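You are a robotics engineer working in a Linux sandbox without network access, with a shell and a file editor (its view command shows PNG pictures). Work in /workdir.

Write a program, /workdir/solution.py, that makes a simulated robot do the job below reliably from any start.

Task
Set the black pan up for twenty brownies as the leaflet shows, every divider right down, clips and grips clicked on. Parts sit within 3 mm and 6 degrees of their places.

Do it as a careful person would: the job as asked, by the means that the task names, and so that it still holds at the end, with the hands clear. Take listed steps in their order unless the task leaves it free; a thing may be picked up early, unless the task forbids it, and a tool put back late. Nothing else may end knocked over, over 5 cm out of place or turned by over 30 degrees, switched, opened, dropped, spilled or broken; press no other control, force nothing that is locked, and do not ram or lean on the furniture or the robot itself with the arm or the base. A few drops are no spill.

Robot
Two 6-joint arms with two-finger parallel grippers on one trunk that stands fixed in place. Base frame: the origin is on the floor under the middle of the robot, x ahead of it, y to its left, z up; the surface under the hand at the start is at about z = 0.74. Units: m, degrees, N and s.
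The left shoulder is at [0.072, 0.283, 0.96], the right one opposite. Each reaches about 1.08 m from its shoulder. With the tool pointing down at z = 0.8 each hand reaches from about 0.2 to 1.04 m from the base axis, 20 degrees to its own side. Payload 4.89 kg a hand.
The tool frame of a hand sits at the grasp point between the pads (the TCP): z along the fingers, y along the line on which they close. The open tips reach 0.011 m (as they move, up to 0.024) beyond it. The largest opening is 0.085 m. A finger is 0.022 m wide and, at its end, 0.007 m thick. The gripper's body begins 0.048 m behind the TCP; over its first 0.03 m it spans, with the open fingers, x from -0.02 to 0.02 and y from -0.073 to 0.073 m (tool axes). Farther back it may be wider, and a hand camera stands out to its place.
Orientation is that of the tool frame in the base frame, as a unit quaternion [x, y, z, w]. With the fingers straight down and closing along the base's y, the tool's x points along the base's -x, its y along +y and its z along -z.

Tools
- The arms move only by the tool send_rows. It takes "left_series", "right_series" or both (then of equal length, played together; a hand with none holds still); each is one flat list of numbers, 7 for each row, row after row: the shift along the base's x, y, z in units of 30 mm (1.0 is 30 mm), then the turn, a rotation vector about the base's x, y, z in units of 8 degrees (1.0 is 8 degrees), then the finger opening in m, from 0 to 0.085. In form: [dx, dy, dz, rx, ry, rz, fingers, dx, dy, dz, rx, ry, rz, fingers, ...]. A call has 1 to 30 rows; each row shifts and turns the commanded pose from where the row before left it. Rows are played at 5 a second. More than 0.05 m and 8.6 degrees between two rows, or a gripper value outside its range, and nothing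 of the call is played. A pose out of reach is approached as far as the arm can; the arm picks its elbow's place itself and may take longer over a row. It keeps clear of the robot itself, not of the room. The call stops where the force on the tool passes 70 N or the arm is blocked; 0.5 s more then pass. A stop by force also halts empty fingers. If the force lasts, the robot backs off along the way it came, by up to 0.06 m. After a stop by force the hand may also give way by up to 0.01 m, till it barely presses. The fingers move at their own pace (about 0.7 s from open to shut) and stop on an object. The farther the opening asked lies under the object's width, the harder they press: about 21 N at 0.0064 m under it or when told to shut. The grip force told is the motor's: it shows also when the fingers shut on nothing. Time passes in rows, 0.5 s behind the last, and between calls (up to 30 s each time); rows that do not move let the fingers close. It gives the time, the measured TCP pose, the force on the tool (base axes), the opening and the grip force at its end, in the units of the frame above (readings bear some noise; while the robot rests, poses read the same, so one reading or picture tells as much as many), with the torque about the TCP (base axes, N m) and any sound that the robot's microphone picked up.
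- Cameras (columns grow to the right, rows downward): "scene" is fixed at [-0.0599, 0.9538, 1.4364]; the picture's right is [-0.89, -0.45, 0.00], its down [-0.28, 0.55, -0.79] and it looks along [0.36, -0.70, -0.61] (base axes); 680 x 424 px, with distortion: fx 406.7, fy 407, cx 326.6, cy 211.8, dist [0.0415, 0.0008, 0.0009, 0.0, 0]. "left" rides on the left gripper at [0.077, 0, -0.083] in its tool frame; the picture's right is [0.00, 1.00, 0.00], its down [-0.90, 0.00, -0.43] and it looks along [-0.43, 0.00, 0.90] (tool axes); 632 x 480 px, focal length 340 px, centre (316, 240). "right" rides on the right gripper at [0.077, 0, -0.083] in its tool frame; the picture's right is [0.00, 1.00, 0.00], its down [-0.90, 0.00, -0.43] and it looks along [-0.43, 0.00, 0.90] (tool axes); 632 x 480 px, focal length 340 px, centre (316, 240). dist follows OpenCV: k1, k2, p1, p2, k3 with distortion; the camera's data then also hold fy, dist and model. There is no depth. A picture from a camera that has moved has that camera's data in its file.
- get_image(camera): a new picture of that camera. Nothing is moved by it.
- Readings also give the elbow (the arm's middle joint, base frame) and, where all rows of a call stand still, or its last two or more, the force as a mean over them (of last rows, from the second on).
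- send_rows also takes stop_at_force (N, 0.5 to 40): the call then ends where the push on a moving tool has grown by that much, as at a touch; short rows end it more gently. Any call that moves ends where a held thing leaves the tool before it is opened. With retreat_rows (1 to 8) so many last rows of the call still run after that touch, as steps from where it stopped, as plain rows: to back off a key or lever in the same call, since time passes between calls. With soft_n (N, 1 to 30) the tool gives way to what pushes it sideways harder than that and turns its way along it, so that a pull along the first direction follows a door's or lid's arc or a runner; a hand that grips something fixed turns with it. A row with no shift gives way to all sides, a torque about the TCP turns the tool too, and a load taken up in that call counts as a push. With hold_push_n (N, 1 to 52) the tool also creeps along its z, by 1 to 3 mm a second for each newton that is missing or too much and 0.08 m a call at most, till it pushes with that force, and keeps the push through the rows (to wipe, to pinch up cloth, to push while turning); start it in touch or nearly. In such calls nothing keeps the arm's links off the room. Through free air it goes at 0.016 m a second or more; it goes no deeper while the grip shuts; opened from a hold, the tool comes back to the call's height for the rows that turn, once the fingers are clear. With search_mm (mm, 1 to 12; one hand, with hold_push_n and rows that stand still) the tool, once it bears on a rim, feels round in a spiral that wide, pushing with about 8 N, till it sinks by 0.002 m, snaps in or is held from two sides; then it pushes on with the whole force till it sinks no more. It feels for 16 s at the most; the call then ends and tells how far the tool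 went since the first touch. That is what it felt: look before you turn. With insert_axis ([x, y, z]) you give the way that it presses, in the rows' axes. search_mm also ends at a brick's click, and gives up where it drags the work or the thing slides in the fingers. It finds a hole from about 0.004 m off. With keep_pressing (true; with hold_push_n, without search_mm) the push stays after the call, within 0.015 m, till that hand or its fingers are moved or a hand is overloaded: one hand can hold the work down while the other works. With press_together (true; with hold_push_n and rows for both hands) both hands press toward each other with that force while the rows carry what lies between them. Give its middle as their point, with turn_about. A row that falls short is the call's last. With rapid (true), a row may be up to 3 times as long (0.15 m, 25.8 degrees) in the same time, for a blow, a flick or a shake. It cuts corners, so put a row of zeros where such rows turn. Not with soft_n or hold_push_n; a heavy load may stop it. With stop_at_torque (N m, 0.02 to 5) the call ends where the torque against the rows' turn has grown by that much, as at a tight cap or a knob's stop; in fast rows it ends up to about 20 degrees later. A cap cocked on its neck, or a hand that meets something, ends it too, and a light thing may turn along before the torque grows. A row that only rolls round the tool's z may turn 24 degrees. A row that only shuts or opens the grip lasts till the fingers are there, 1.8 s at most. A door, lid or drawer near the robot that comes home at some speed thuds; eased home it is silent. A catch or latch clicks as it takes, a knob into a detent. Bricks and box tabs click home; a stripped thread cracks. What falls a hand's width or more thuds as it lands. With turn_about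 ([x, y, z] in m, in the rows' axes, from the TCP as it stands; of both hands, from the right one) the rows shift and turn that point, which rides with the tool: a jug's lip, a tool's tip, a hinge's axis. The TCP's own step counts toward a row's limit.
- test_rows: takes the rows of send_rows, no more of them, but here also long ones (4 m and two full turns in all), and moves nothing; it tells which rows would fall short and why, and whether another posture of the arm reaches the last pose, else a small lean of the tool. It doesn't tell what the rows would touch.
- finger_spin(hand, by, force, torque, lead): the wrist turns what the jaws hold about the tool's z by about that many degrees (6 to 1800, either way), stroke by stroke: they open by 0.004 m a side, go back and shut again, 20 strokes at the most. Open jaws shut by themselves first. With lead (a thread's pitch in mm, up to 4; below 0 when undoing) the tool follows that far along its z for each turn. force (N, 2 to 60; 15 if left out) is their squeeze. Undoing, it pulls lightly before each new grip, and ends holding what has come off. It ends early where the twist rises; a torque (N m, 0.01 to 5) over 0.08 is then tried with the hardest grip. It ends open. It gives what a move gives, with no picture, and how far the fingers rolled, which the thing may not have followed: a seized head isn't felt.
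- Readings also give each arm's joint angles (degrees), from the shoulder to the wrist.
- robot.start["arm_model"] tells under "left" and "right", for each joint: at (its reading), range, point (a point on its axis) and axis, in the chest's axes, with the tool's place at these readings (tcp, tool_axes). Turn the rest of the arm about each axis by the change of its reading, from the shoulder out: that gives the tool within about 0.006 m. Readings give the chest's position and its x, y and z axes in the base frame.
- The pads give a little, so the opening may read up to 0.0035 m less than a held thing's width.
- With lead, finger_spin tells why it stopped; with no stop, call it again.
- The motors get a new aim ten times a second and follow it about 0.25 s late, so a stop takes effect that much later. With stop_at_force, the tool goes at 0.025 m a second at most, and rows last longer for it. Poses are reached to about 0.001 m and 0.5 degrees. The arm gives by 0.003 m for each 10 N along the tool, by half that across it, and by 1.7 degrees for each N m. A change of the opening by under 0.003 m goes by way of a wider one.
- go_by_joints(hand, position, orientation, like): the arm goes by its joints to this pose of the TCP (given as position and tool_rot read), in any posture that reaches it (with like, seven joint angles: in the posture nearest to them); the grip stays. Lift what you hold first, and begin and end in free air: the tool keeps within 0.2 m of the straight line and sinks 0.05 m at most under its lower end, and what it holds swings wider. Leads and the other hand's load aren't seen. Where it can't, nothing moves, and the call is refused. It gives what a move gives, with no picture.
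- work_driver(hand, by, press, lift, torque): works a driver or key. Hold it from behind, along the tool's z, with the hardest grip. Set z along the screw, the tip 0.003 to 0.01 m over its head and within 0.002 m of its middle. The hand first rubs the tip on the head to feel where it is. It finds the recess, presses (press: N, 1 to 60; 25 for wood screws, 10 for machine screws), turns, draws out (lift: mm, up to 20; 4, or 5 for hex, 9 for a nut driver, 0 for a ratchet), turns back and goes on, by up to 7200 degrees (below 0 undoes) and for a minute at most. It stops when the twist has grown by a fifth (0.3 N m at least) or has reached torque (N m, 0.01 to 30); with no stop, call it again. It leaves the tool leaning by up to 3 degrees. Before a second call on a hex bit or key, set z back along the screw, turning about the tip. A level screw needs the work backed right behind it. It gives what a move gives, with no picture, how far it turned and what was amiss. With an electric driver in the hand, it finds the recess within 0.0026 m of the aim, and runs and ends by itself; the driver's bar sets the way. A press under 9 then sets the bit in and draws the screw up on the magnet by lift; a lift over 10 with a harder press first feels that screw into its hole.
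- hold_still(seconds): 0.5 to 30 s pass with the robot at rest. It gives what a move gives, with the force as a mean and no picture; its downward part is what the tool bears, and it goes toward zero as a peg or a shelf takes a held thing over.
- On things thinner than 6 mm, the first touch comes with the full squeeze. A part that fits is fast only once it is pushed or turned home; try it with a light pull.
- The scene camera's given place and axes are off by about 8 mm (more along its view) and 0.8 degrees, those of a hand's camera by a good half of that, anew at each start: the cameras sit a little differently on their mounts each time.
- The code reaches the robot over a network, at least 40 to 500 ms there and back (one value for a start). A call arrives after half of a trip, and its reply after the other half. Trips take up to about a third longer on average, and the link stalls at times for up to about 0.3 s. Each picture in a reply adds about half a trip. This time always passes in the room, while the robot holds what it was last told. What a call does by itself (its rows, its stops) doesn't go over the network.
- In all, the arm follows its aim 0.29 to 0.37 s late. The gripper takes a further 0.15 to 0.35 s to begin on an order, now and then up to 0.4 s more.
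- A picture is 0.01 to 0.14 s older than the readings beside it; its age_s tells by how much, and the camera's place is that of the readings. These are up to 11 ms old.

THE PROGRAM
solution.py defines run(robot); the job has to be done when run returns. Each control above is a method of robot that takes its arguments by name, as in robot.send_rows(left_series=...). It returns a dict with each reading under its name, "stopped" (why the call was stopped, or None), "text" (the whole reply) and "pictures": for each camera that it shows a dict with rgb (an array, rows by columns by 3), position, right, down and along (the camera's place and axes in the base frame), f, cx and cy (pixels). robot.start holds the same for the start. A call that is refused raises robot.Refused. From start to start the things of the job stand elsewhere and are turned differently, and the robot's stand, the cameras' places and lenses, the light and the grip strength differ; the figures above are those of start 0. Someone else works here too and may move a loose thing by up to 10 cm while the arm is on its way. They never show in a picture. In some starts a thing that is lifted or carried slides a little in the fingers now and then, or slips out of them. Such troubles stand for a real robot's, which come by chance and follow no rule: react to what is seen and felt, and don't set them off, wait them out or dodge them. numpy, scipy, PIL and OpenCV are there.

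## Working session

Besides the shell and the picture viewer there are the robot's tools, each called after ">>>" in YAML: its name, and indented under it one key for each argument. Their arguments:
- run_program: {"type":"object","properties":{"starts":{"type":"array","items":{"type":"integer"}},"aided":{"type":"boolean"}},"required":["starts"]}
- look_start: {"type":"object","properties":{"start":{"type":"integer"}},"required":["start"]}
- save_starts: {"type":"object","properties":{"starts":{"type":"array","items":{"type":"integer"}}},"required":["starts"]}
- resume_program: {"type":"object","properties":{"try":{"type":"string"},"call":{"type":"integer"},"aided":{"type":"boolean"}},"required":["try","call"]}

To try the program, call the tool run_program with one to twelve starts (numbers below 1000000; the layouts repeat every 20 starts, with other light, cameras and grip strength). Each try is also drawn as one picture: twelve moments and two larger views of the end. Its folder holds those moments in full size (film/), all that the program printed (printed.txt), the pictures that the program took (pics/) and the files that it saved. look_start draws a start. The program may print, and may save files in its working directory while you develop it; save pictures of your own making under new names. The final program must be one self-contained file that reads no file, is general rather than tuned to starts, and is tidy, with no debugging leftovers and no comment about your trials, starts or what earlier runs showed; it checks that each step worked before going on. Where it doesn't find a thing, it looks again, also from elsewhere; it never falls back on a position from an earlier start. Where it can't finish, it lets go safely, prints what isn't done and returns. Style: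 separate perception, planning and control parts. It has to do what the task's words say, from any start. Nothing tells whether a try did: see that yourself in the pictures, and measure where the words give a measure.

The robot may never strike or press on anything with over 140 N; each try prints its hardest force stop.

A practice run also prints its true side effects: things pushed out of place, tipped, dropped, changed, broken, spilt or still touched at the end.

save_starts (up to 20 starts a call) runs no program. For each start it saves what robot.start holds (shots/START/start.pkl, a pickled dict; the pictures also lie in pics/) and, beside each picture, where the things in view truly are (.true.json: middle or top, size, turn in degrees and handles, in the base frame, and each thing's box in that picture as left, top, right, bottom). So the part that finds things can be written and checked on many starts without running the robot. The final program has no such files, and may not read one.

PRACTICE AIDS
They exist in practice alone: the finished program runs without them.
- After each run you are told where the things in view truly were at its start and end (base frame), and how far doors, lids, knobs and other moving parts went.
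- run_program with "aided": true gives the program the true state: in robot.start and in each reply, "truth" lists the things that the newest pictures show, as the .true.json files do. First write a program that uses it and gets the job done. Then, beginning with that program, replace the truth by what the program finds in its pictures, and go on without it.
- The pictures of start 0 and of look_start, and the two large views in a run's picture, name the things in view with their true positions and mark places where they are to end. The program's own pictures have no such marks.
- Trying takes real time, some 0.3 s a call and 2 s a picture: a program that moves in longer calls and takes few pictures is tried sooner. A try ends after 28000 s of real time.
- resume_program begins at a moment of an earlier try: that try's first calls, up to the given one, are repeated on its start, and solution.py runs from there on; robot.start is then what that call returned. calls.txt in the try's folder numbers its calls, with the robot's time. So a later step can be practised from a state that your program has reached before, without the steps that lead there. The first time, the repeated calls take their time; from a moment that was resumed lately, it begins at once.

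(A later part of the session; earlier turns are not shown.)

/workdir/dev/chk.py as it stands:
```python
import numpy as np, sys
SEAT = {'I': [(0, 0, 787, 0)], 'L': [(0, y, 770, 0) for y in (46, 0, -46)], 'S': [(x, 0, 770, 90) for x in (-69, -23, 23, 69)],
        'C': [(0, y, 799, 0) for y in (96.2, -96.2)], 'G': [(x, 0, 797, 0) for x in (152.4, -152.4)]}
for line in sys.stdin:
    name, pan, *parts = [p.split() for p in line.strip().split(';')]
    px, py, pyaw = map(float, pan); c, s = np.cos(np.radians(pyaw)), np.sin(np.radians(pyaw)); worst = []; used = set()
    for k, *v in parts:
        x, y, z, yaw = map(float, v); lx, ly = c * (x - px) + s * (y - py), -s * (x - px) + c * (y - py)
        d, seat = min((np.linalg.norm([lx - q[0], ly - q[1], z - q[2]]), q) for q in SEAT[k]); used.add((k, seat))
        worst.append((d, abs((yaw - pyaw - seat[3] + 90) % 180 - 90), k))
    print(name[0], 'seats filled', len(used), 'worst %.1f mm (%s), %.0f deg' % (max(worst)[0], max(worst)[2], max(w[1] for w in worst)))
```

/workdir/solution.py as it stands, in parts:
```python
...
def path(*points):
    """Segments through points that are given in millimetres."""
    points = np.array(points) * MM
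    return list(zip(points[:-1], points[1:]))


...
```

View /workdir/dev/v.png

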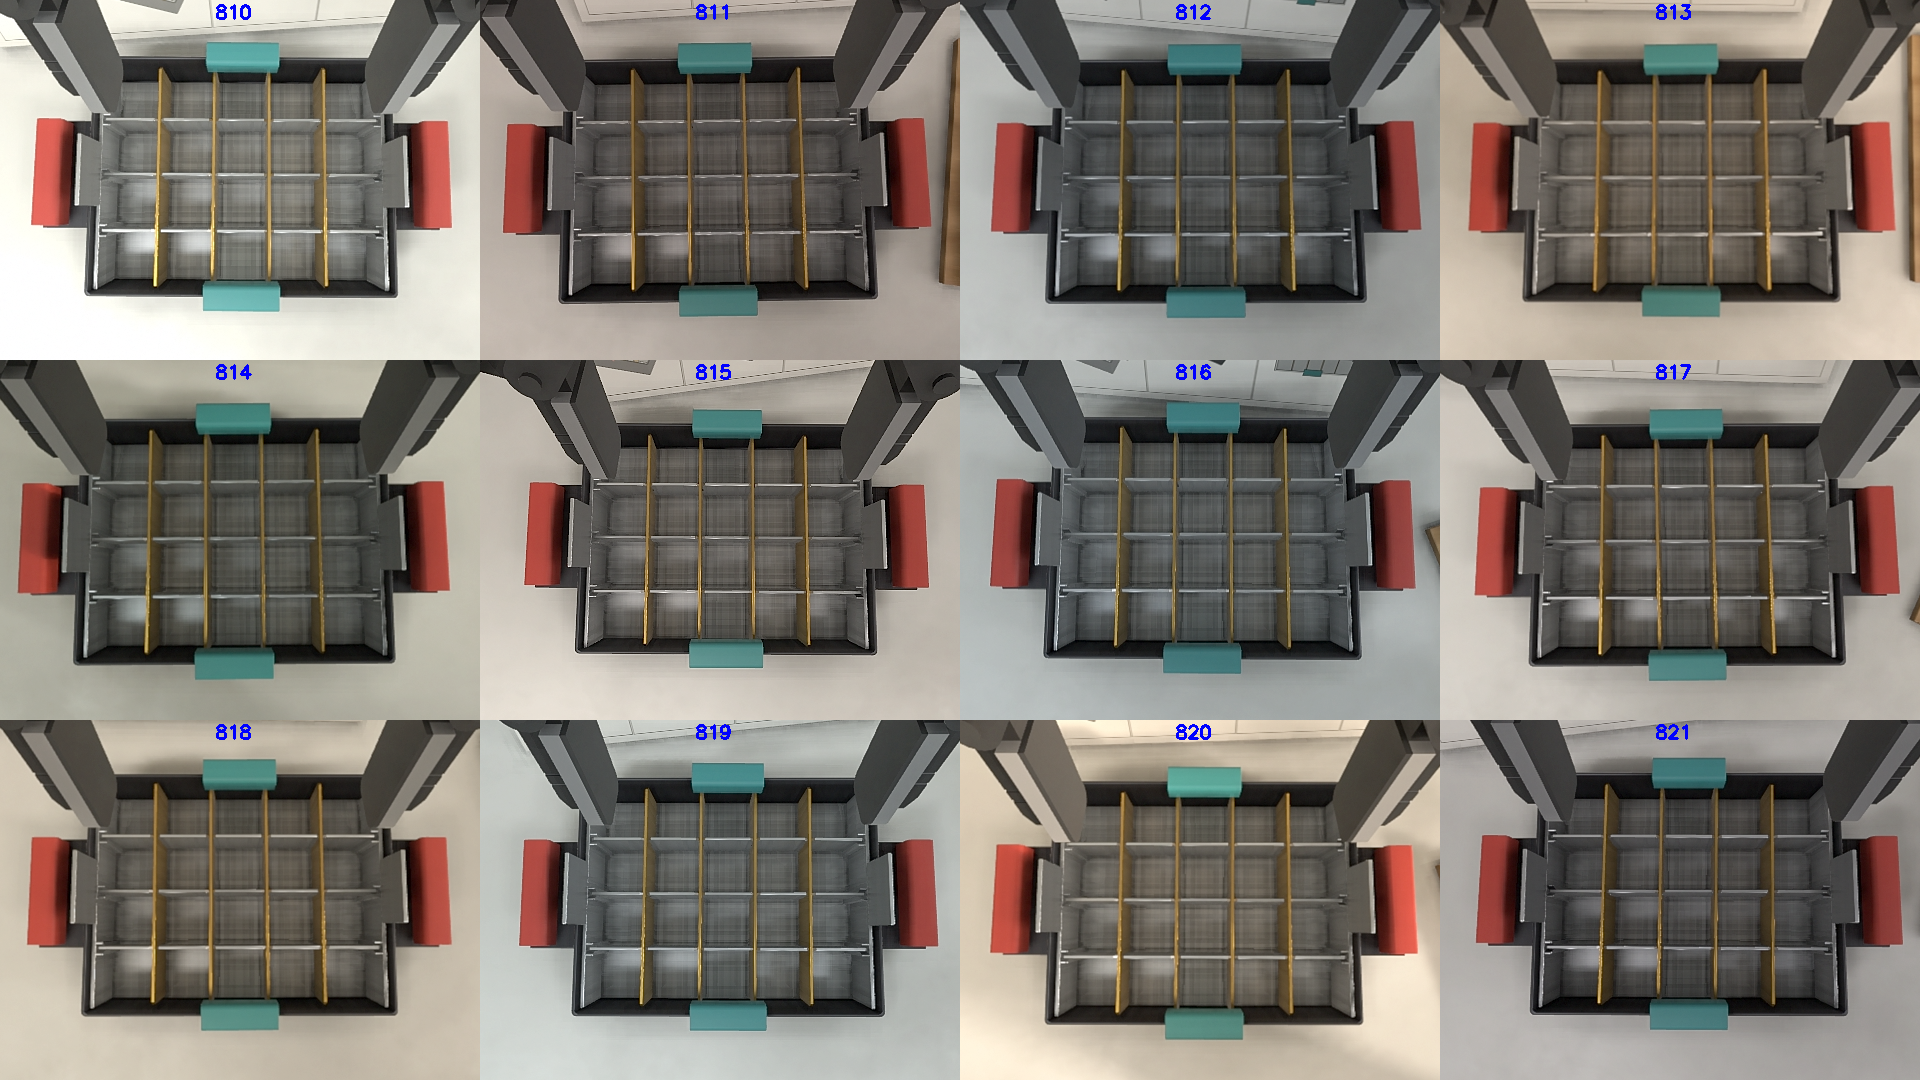

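>>> run_program:
  starts: [822,823,824,825,826,827,828,829]

```text
start 822: the program ran to its end; ended at 721 s after 459 calls; force stops 0; side effects: none; picture: runs/061_start822/film.png
truly, at the start (base frame, m): square-cornered baking pan middle [0.467, 0.15, 0.768], turned -95.0 degrees; lifting insert middle [0.464, 0.493, 0.78], turned 80.0 degrees; long divider middle [0.465, -0.218, 0.768], turned -111.0 degrees; long divider middle [0.495, -0.23, 0.768], turned -111.0 degrees; long divider middle [0.526, -0.242, 0.768], turned -111.0 degrees; short divider middle [0.341, -0.171, 0.768], turned -111.0 degrees; short divider middle [0.372, -0.183, 0.768], turned -111.0 degrees; short divider middle [0.403, -0.194, 0.768], turned -111.0 degrees; short divider middle [0.434, -0.206, 0.768], turned -111.0 degrees; rim clip middle [0.263, 0.217, 0.748], turned -179.0 degrees; handle grip middle [0.29, 0.354, 0.749], turned -16.0 degrees; rim clip middle [0.245, 0.165, 0.748], turned -18.0 degrees; handle grip middle [0.259, 0.043, 0.749], turned 160.0 degrees; leaflet middle [0.732, 0.064, 0.873], turned -82.0 degrees; strip holder middle [0.434, -0.206, 0.751], turned -111.0 degrees
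truly, at the end (base frame, m): square-cornered baking pan middle [0.466, 0.15, 0.768], turned -95.0 degrees; lifting insert middle [0.466, 0.15, 0.787], turned 85.0 degrees; long divider middle [0.42, 0.154, 0.77], turned -95.0 degrees; long divider middle [0.467, 0.151, 0.77], turned -95.0 degrees; long divider middle [0.513, 0.146, 0.77], turned -95.0 degrees; short divider middle [0.464, 0.127, 0.77], turned 175.0 degrees; short divider middle [0.46, 0.081, 0.77], turned 175.0 degrees; short divider middle [0.468, 0.173, 0.77], turned 175.0 degrees; short divider middle [0.473, 0.219, 0.77], turned 175.0 degrees; rim clip middle [0.562, 0.142, 0.799], turned -96.0 degrees; handle grip middle [0.48, 0.302, 0.797], turned -95.0 degrees; rim clip middle [0.371, 0.159, 0.799], turned -95.0 degrees; handle grip middle [0.452, -0.001, 0.797], turned -95.0 degrees
Setback: the rim clip is not where it was
The pan is set up.

start 823: the program ran to its end; ended at 804 s after 454 calls; force stops 0; side effects: none; picture: runs/061_start823/film.png
truly, at the start (base frame, m): square-cornered baking pan middle [0.543, 0.161, 0.768], turned -89.0 degrees; lifting insert middle [0.505, 0.515, 0.78], turned 34.0 degrees; long divider middle [0.426, -0.18, 0.768], turned -71.0 degrees; long divider middle [0.457, -0.169, 0.768], turned -71.0 degrees; long divider middle [0.488, -0.159, 0.768], turned -71.0 degrees; short divider middle [0.301, -0.222, 0.768], turned -71.0 degrees; short divider middle [0.332, -0.211, 0.768], turned -71.0 degrees; short divider middle [0.363, -0.201, 0.768], turned -71.0 degrees; short divider middle [0.395, -0.19, 0.768], turned -71.0 degrees; rim clip middle [0.399, 0.113, 0.748], turned 57.0 degrees; handle grip middle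 [0.318, 0.319, 0.749], turned 88.0 degrees; rim clip middle [0.28, 0.165, 0.748], turned -81.0 degrees; handle grip middle [0.354, -0.008, 0.749], turned -79.0 degrees; leaflet middle [0.803, 0.126, 0.873], turned -90.0 degrees; strip holder middle [0.395, -0.19, 0.751], turned -71.0 degrees
truly, at the end (base frame, m): square-cornered baking pan middle [0.543, 0.161, 0.768], turned -89.0 degrees; lifting insert middle [0.543, 0.161, 0.787], turned 91.0 degrees; long divider middle [0.589, 0.163, 0.77], turned -89.0 degrees; long divider middle [0.543, 0.162, 0.77], turned -89.0 degrees; long divider middle [0.497, 0.161, 0.77], turned -89.0 degrees; short divider middle [0.542, 0.23, 0.77], turned 1.0 degrees; short divider middle [0.543, 0.185, 0.77], turned 0.0 degrees; short divider middle [0.543, 0.139, 0.77], turned 1.0 degrees; short divider middle [0.544, 0.093, 0.77], turned 1.0 degrees; rim clip middle [0.447, 0.16, 0.799], turned 91.0 degrees; handle grip middle [0.541, 0.314, 0.797], turned 90.0 degrees; rim clip middle [0.639, 0.163, 0.799], turned -89.0 degrees; handle grip middle [0.545, 0.009, 0.797], turned -89.0 degrees
The pan is set up.

start 824: the program ran to its end; ended at 778 s after 472 calls; force stops 0; side effects: none; picture: runs/061_start824/film.png
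truly, at the start (base frame, m): square-cornered baking pan middle [0.59, 0.146, 0.768], turned -95.0 degrees; lifting insert middle [0.577, 0.445, 0.78], turned 173.0 degrees; long divider middle [0.588, -0.231, 0.768], turned -102.0 degrees; long divider middle [0.621, -0.238, 0.768], turned -102.0 degrees; long divider middle [0.653, -0.245, 0.768], turned -102.0 degrees; short divider middle [0.459, -0.202, 0.768], turned -102.0 degrees; short divider middle [0.492, -0.209, 0.768], turned -102.0 degrees; short divider middle [0.524, -0.216, 0.768], turned -102.0 degrees; short divider middle [0.556, -0.224, 0.768], turned -102.0 degrees; rim clip middle [0.368, 0.081, 0.748], turned -2.0 degrees; handle grip middle [0.348, 0.307, 0.749], turned -86.0 degrees; rim clip middle [0.422, -0.005, 0.748], turned -112.0 degrees; handle grip middle [0.355, -0.078, 0.749], turned 10.0 degrees; leaflet middle [0.848, 0.118, 0.873], turned -90.0 degrees; strip holder middle [0.556, -0.224, 0.751], turned -102.0 degrees
truly, at the end (base frame, m): square-cornered baking pan middle [0.59, 0.146, 0.768], turned -95.0 degrees; lifting insert middle [0.59, 0.146, 0.787], turned 85.0 degrees; long divider middle [0.544, 0.15, 0.77], turned -95.0 degrees; long divider middle [0.59, 0.145, 0.77], turned -95.0 degrees; long divider middle [0.636, 0.141, 0.77], turned -95.0 degrees; short divider middle [0.596, 0.214, 0.77], turned 174.0 degrees; short divider middle [0.588, 0.123, 0.77], turned 175.0 degrees; short divider middle [0.584, 0.077, 0.77], turned 175.0 degrees; short divider middle [0.592, 0.169, 0.77], turned 175.0 degrees; rim clip middle [0.494, 0.155, 0.799], turned -95.0 degrees; handle grip middle [0.603, 0.298, 0.797], turned -95.0 degrees; rim clip middle [0.685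, 0.137, 0.799], turned -96.0 degrees; handle grip middle [0.576, -0.006, 0.797], turned -95.0 degrees
Setback: the insert is not where it was
The pan is set up.

start 825: the program ran to its end; ended at 689 s after 478 calls; force stops 0; side effects: none; picture: runs/061_start825/film.png
truly, at the start (base frame, m): square-cornered baking pan middle [0.446, 0.125, 0.768], turned -93.0 degrees; lifting insert middle [0.449, 0.552, 0.78], turned 104.0 degrees; long divider middle [0.362, -0.202, 0.768], turned -88.0 degrees; long divider middle [0.395, -0.2, 0.768], turned -88.0 degrees; long divider middle [0.428, -0.199, 0.768], turned -88.0 degrees; short divider middle [0.23, -0.207, 0.768], turned -88.0 degrees; short divider middle [0.263, -0.206, 0.768], turned -88.0 degrees; short divider middle [0.296, -0.204, 0.768], turned -88.0 degrees; short divider middle [0.329, -0.203, 0.768], turned -88.0 degrees; rim clip middle [0.283, 0.193, 0.748], turned -77.0 degrees; handle grip middle [0.371, 0.378, 0.749], turned -101.0 degrees; rim clip middle [0.274, 0.077, 0.748], turned -139.0 degrees; handle grip middle [0.266, -0.06, 0.749], turned -100.0 degrees; leaflet middle [0.744, 0.053, 0.873], turned -95.0 degrees; strip holder middle [0.329, -0.203, 0.751], turned -88.0 degrees
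truly, at the end (base frame, m): square-cornered baking pan middle [0.446, 0.125, 0.768], turned -93.0 degrees; lifting insert middle [0.446, 0.126, 0.787], turned 86.0 degrees; long divider middle [0.492, 0.123, 0.77], turned -93.0 degrees; long divider middle [0.446, 0.126, 0.77], turned -94.0 degrees; long divider middle [0.4, 0.129, 0.77], turned -94.0 degrees; short divider middle [0.45, 0.195, 0.77], turned 176.0 degrees; short divider middle [0.447, 0.149, 0.77], turned 176.0 degrees; short divider middle [0.445, 0.103, 0.77], turned 176.0 degrees; short divider middle [0.441, 0.057, 0.77], turned 176.0 degrees; rim clip middle [0.35, 0.131, 0.799], turned -94.0 degrees; handle grip middle [0.455, 0.278, 0.797], turned -93.0 degrees; rim clip middle [0.542, 0.12, 0.799], turned -94.0 degrees; handle grip middle [0.436, -0.027, 0.797], turned -94.0 degrees
Setback: the handle grip is not where it was
The pan is set up.

start 826: the program ran to its end; ended at 840 s after 502 calls; force stops 0; side effects: none; picture: runs/061_start826/film.png
truly, at the start (base frame, m): square-cornered baking pan middle [0.551, 0.18, 0.768], turned -87.0 degrees; lifting insert middle [0.511, 0.532, 0.78], turned 73.0 degrees; long divider middle [0.589, -0.156, 0.768], turned -85.0 degrees; long divider middle [0.622, -0.153, 0.768], turned -85.0 degrees; long divider middle [0.654, -0.15, 0.768], turned -85.0 degrees; short divider middle [0.457, -0.168, 0.768], turned -85.0 degrees; short divider middle [0.49, -0.165, 0.768], turned -85.0 degrees; short divider middle [0.523, -0.162, 0.768], turned -85.0 degrees; short divider middle [0.556, -0.159, 0.768], turned -85.0 degrees; rim clip middle [0.359, 0.198, 0.748], turned -157.0 degrees; handle grip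 middle [0.343, 0.299, 0.749], turned -7.0 degrees; rim clip middle [0.396, 0.026, 0.748], turned 89.0 degrees; handle grip middle [0.32, -0.024, 0.749], turned 7.0 degrees; strip holder middle [0.556, -0.159, 0.751], turned -85.0 degrees; leaflet middle [0.792, 0.21, 0.873], turned -96.0 degrees
truly, at the end (base frame, m): square-cornered baking pan middle [0.551, 0.18, 0.768], turned -87.0 degrees; lifting insert middle [0.551, 0.18, 0.787], turned 93.0 degrees; long divider middle [0.506, 0.178, 0.77], turned -87.0 degrees; long divider middle [0.551, 0.18, 0.77], turned -87.0 degrees; long divider middle [0.597, 0.183, 0.77], turned -87.0 degrees; short divider middle [0.547, 0.249, 0.77], turned -177.0 degrees; short divider middle [0.55, 0.204, 0.77], turned -177.0 degrees; short divider middle [0.552, 0.157, 0.77], turned -177.0 degrees; short divider middle [0.555, 0.111, 0.77], turned -177.0 degrees; rim clip middle [0.455, 0.175, 0.799], turned 93.0 degrees; handle grip middle [0.542, 0.333, 0.797], turned -86.0 degrees; rim clip middle [0.647, 0.186, 0.799], turned 93.0 degrees; handle grip middle [0.559, 0.028, 0.797], turned -87.0 degrees
Setback: the insert is not where it was
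Setback: the handle grip slipped out of the fingers
The pan is set up.

start 827: the program ran to its end; ended at 677 s after 434 calls; force stops 0; side effects: none; picture: runs/061_start827/film.png
truly, at the start (base frame, m): square-cornered baking pan middle [0.553, 0.136, 0.768], turned -94.0 degrees; lifting insert middle [0.543, 0.542, 0.78], turned 89.0 degrees; long divider middle [0.623, -0.188, 0.768], turned -84.0 degrees; long divider middle [0.656, -0.184, 0.768], turned -84.0 degrees; long divider middle [0.689, -0.18, 0.768], turned -84.0 degrees; short divider middle [0.492, -0.202, 0.768], turned -84.0 degrees; short divider middle [0.525, -0.199, 0.768], turned -84.0 degrees; short divider middle [0.558, -0.195, 0.768], turned -84.0 degrees; short divider middle [0.59, -0.191, 0.768], turned -84.0 degrees; rim clip middle [0.348, 0.175, 0.748], turned -168.0 degrees; handle grip middle [0.388, 0.307, 0.749], turned -18.0 degrees; rim clip middle [0.345, 0.104, 0.748], turned -57.0 degrees; handle grip middle [0.337, 0.0, 0.749], turned 1.0 degrees; strip holder middle [0.59, -0.191, 0.751], turned -84.0 degrees; leaflet middle [0.79, 0.207, 0.873], turned -93.0 degrees
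truly, at the end (base frame, m): square-cornered baking pan middle [0.553, 0.136, 0.768], turned -94.0 degrees; lifting insert middle [0.553, 0.136, 0.787], turned 86.0 degrees; long divider middle [0.507, 0.14, 0.77], turned -94.0 degrees; long divider middle [0.553, 0.137, 0.77], turned -94.0 degrees; long divider middle [0.599, 0.133, 0.77], turned -94.0 degrees; short divider middle [0.558, 0.205, 0.77], turned 176.0 degrees; short divider middle [0.555, 0.159, 0.77], turned 176.0 degrees; short divider middle [0.551, 0.113, 0.77], turned 176.0 degrees; short divider middle [0.548, 0.067, 0.77], turned 176.0 degrees; rim clip middle [0.457, 0.143, 0.799], turned 86.0 degrees; handle grip middle [0.564, 0.288, 0.797], turned -94.0 degrees; rim clip middle [0.648, 0.129, 0.799], turned -95.0 degrees; handle grip middle [0.542, -0.016, 0.797], turned 86.0 degrees
The pan is set up.

start 828: the program ran to its end; ended at 678 s after 433 calls; force stops 0; side effects: none; picture: runs/061_start828/film.png
truly, at the start (base frame, m): square-cornered baking pan middle [0.475, 0.224, 0.768], turned -81.0 degrees; lifting insert middle [0.429, 0.635, 0.78], turned -123.0 degrees; long divider middle [0.454, -0.115, 0.768], turned -79.0 degrees; long divider middle [0.487, -0.109, 0.768], turned -79.0 degrees; long divider middle [0.519, -0.102, 0.768], turned -79.0 degrees; short divider middle [0.325, -0.141, 0.768], turned -79.0 degrees; short divider middle [0.357, -0.135, 0.768], turned -79.0 degrees; short divider middle [0.39, -0.128, 0.768], turned -79.0 degrees; short divider middle [0.422, -0.122, 0.768], turned -79.0 degrees; rim clip middle [0.259, 0.251, 0.748], turned -120.0 degrees; handle grip middle [0.277, 0.401, 0.749], turned 65.0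 degrees; rim clip middle [0.264, 0.13, 0.748], turned -61.0 degrees; handle grip middle [0.246, 0.047, 0.749], turned 87.0 degrees; leaflet middle [0.723, 0.181, 0.873], turned -89.0 degrees; strip holder middle [0.422, -0.122, 0.751], turned -79.0 degrees
truly, at the end (base frame, m): square-cornered baking pan middle [0.475, 0.224, 0.768], turned -82.0 degrees; lifting insert middle [0.475, 0.224, 0.787], turned -82.0 degrees; long divider middle [0.521, 0.231, 0.77], turned -82.0 degrees; long divider middle [0.43, 0.217, 0.77], turned -82.0 degrees; long divider middle [0.475, 0.225, 0.77], turned -82.0 degrees; short divider middle [0.466, 0.293, 0.77], turned -171.0 degrees; short divider middle [0.472, 0.247, 0.77], turned -171.0 degrees; short divider middle [0.479, 0.202, 0.77], turned -171.0 degrees; short divider middle [0.486, 0.156, 0.77], turned -171.0 degrees; rim clip middle [0.38, 0.21, 0.799], turned -81.0 degrees; handle grip middle [0.452, 0.375, 0.797], turned 98.0 degrees; rim clip middle [0.57, 0.238, 0.799], turned -81.0 degrees; handle grip middle [0.497, 0.073, 0.797], turned 98.0 degrees
The pan is set up.

start 829: the program ran to its end; ended at 646 s after 429 calls; force stops 0; side effects: none; picture: runs/061_start829/film.png
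truly, at the start (base frame, m): square-cornered baking pan middle [0.444, 0.137, 0.768], turned -97.0 degrees; lifting insert middle [0.462, 0.461, 0.78], turned 179.0 degrees; long divider middle [0.526, -0.206, 0.768], turned -84.0 degrees; long divider middle [0.559, -0.203, 0.768], turned -84.0 degrees; long divider middle [0.592, -0.199, 0.768], turned -84.0 degrees; short divider middle [0.395, -0.219, 0.768], turned -84.0 degrees; short divider middle [0.428, -0.216, 0.768], turned -84.0 degrees; short divider middle [0.461, -0.213, 0.768], turned -84.0 degrees; short divider middle [0.493, -0.209, 0.768], turned -84.0 degrees; rim clip middle [0.251, 0.21, 0.748], turned -50.0 degrees; handle grip middle [0.246, 0.302, 0.749], turned -71.0 degrees; rim clip middle [0.232, 0.128, 0.748], turned 178.0 degrees; handle grip middle [0.337, -0.1, 0.749], turned 1.0 degrees; leaflet middle [0.737, 0.163, 0.873], turned -86.0 degrees; strip holder middle [0.493, -0.209, 0.751], turned -84.0 degrees
truly, at the end (base frame, m): square-cornered baking pan middle [0.443, 0.137, 0.768], turned -97.0 degrees; lifting insert middle [0.442, 0.137, 0.787], turned 82.0 degrees; long divider middle [0.397, 0.143, 0.77], turned -98.0 degrees; long divider middle [0.442, 0.137, 0.77], turned -98.0 degrees; long divider middle [0.488, 0.131, 0.77], turned -98.0 degrees; short divider middle [0.452, 0.205, 0.77], turned 172.0 degrees; short divider middle [0.445, 0.16, 0.77], turned 172.0 degrees; short divider middle [0.433, 0.069, 0.77], turned 172.0 degrees; short divider middle [0.439, 0.114, 0.77], turned 172.0 degrees; rim clip middle [0.348, 0.149, 0.799], turned -98.0 degrees; handle grip middle [0.463, 0.288, 0.797], turned -98.0 degrees; rim clip middle [0.538, 0.124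, 0.799], turned 82.0 degrees; handle grip middle [0.423, -0.014, 0.797], turned -98.0 degrees
The pan is set up.
```

```bash
cd /workdir; cmp solution.py runs/061_start829/solution.py && echo "solution.py is the tested file"; python3 dev/chk.py <<'EOF'
822;466 150 -95;I 466 150 787 85;L 420 154 770 -95;L 467 151 770 -95;L 513 146 770 -95;S 464 127 770 175;S 460 81 770 175;S 468 173 770 175;S 473 219 770 175;C 562 142 799 -96;G 480 302 797 -95;C 371 159 799 -95;G 452 -1 797 -95
823;543 161 -89;I 543 161 787 91;L 589 163 770 -89;L 543 162 770 -89;L 497 161 770 -89;S 542 230 770 1;S 543 185 770 0;S 543 139 770 1;S 544 93 770 1;C 447 160 799 91;G 541 314 797 90;C 639 163 799 -89;G 545 9 797 -89
824;590 146 -95;I 590 146 787 85;L 544 150 770 -95;L 590 145 770 -95;L 636 141 770 -95;S 596 214 770 174;S 588 123 770 175;S 584 77 770 175;S 592 169 770 175;C 494 155 799 -95;G 603 298 797 -95;C 685 137 799 -96;G 576 -6 797 -95
825;446 125 -93;I 446 126 787 86;L 492 123 770 -93;L 446 126 770 -94;L 400 129 770 -94;S 450 195 770 176;S 447 149 770 176;S 445 103 770 176;S 441 57 770 176;C 350 131 799 -94;G 455 278 797 -93;C 542 120 799 -94;G 436 -27 797 -94
826;551 180 -87;I 551 180 787 93;L 506 178 770 -87;L 551 180 770 -87;L 597 183 770 -87;S 547 249 770 -177;S 550 204 770 -177;S 552 157 770 -177;S 555 111 770 -177;C 455 175 799 93;G 542 333 797 -86;C 647 186 799 93;G 559 28 797 -87
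827;553 136 -94;I 553 136 787 86;L 507 140 770 -94;L 553 137 770 -94;L 599 133 770 -94;S 558 205 770 176;S 555 159 770 176;S 551 113 770 176;S 548 67 770 176;C 457 143 799 86;G 564 288 797 -94;C 648 129 799 -95;G 542 -16 797 86
828;475 224 -82;I 475 224 787 -82;L 521 231 770 -82;L 430 217 770 -82;L 475 225 770 -82;S 466 293 770 -171;S 472 247 770 -171;S 479 202 770 -171;S 486 156 770 -171;C 380 210 799 -81;G 452 375 797 98;C 570 238 799 -81;G 497 73 797 98
829;443 137 -97;I 442 137 787 82;L 397 143 770 -98;L 442 137 770 -98;L 488 131 770 -98;S 452 205 770 172;S 445 160 770 172;S 433 69 770 172;S 439 114 770 172;C 348 149 799 -98;G 463 288 797 -98;C 538 124 799 82;G 423 -14 797 -98
EOF
cat runs/06[01]_*/printed.txt | sort | uniq -c; python3 - <<'EOF'
import cv2,glob,numpy as np,os
ims=[]
for s in range(822,830):
    fs=[f for f in glob.glob('runs/061_start%d/pics/*.png'%s) if 'scene' not in f]
    f=max(fs,key=lambda f:int(os.path.basename(f).split('_')[0]))
    im=cv2.imread(f)[::-1,::-1]; im=(255*(im/255.)**0.75).astype(np.uint8)[60:420,76:556].copy()
    cv2.putText(im,str(s),(215,18),0,0.6,(255,0,0),2); ims.append(im)
cv2.imwrite('dev/v.png',np.vstack([np.hstack(ims[i:i+4]) for i in range(0,8,4)]))
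EOF
```

```text
solution.py is the tested file
822 seats filled 12 worst 1.4 mm (L), 1 deg
823 seats filled 12 worst 1.2 mm (L), 1 deg
824 seats filled 12 worst 1.0 mm (C), 1 deg
825 seats filled 12 worst 2.0 mm (G), 1 deg
826 seats filled 12 worst 1.3 mm (G), 1 deg
827 seats filled 12 worst 1.0 mm (C), 1 deg
828 seats filled 12 worst 1.8 mm (G), 1 deg
829 seats filled 12 worst 1.7 mm (S), 1 deg
      2 Setback: the handle grip is not where it was
      1 Setback: the handle grip slipped out of the fingers
      2 Setback: the insert is not where it was
      2 Setback: the insert slipped out of the fingers
      1 Setback: the rim clip is not where it was
      2 Setback: the short divider slipped out of the fingers
     20 The pan is set up.
```

View /workdir/dev/v.png

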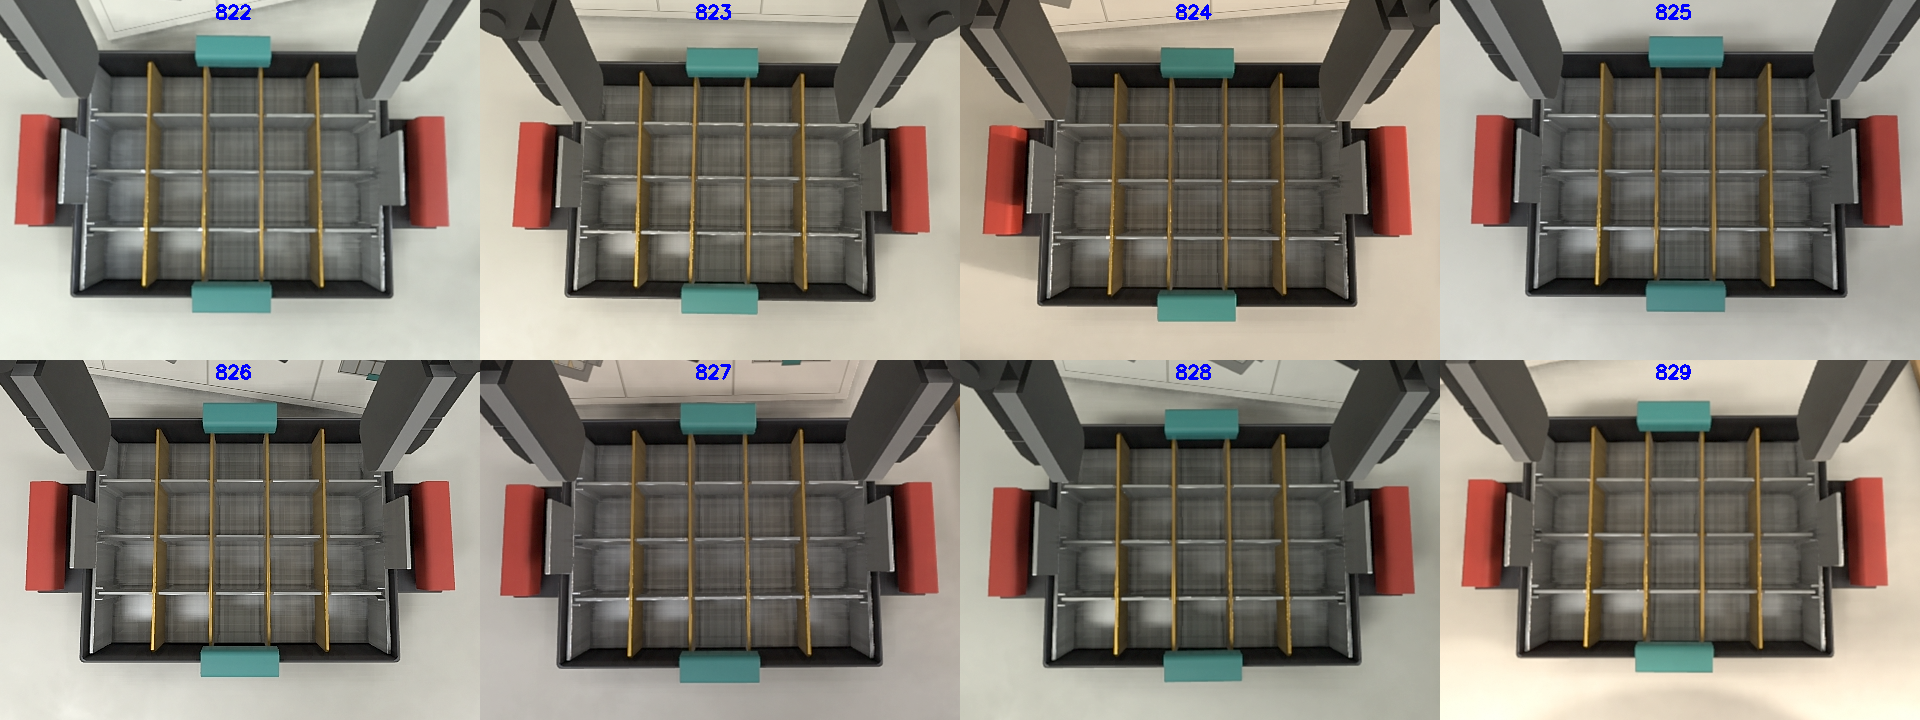

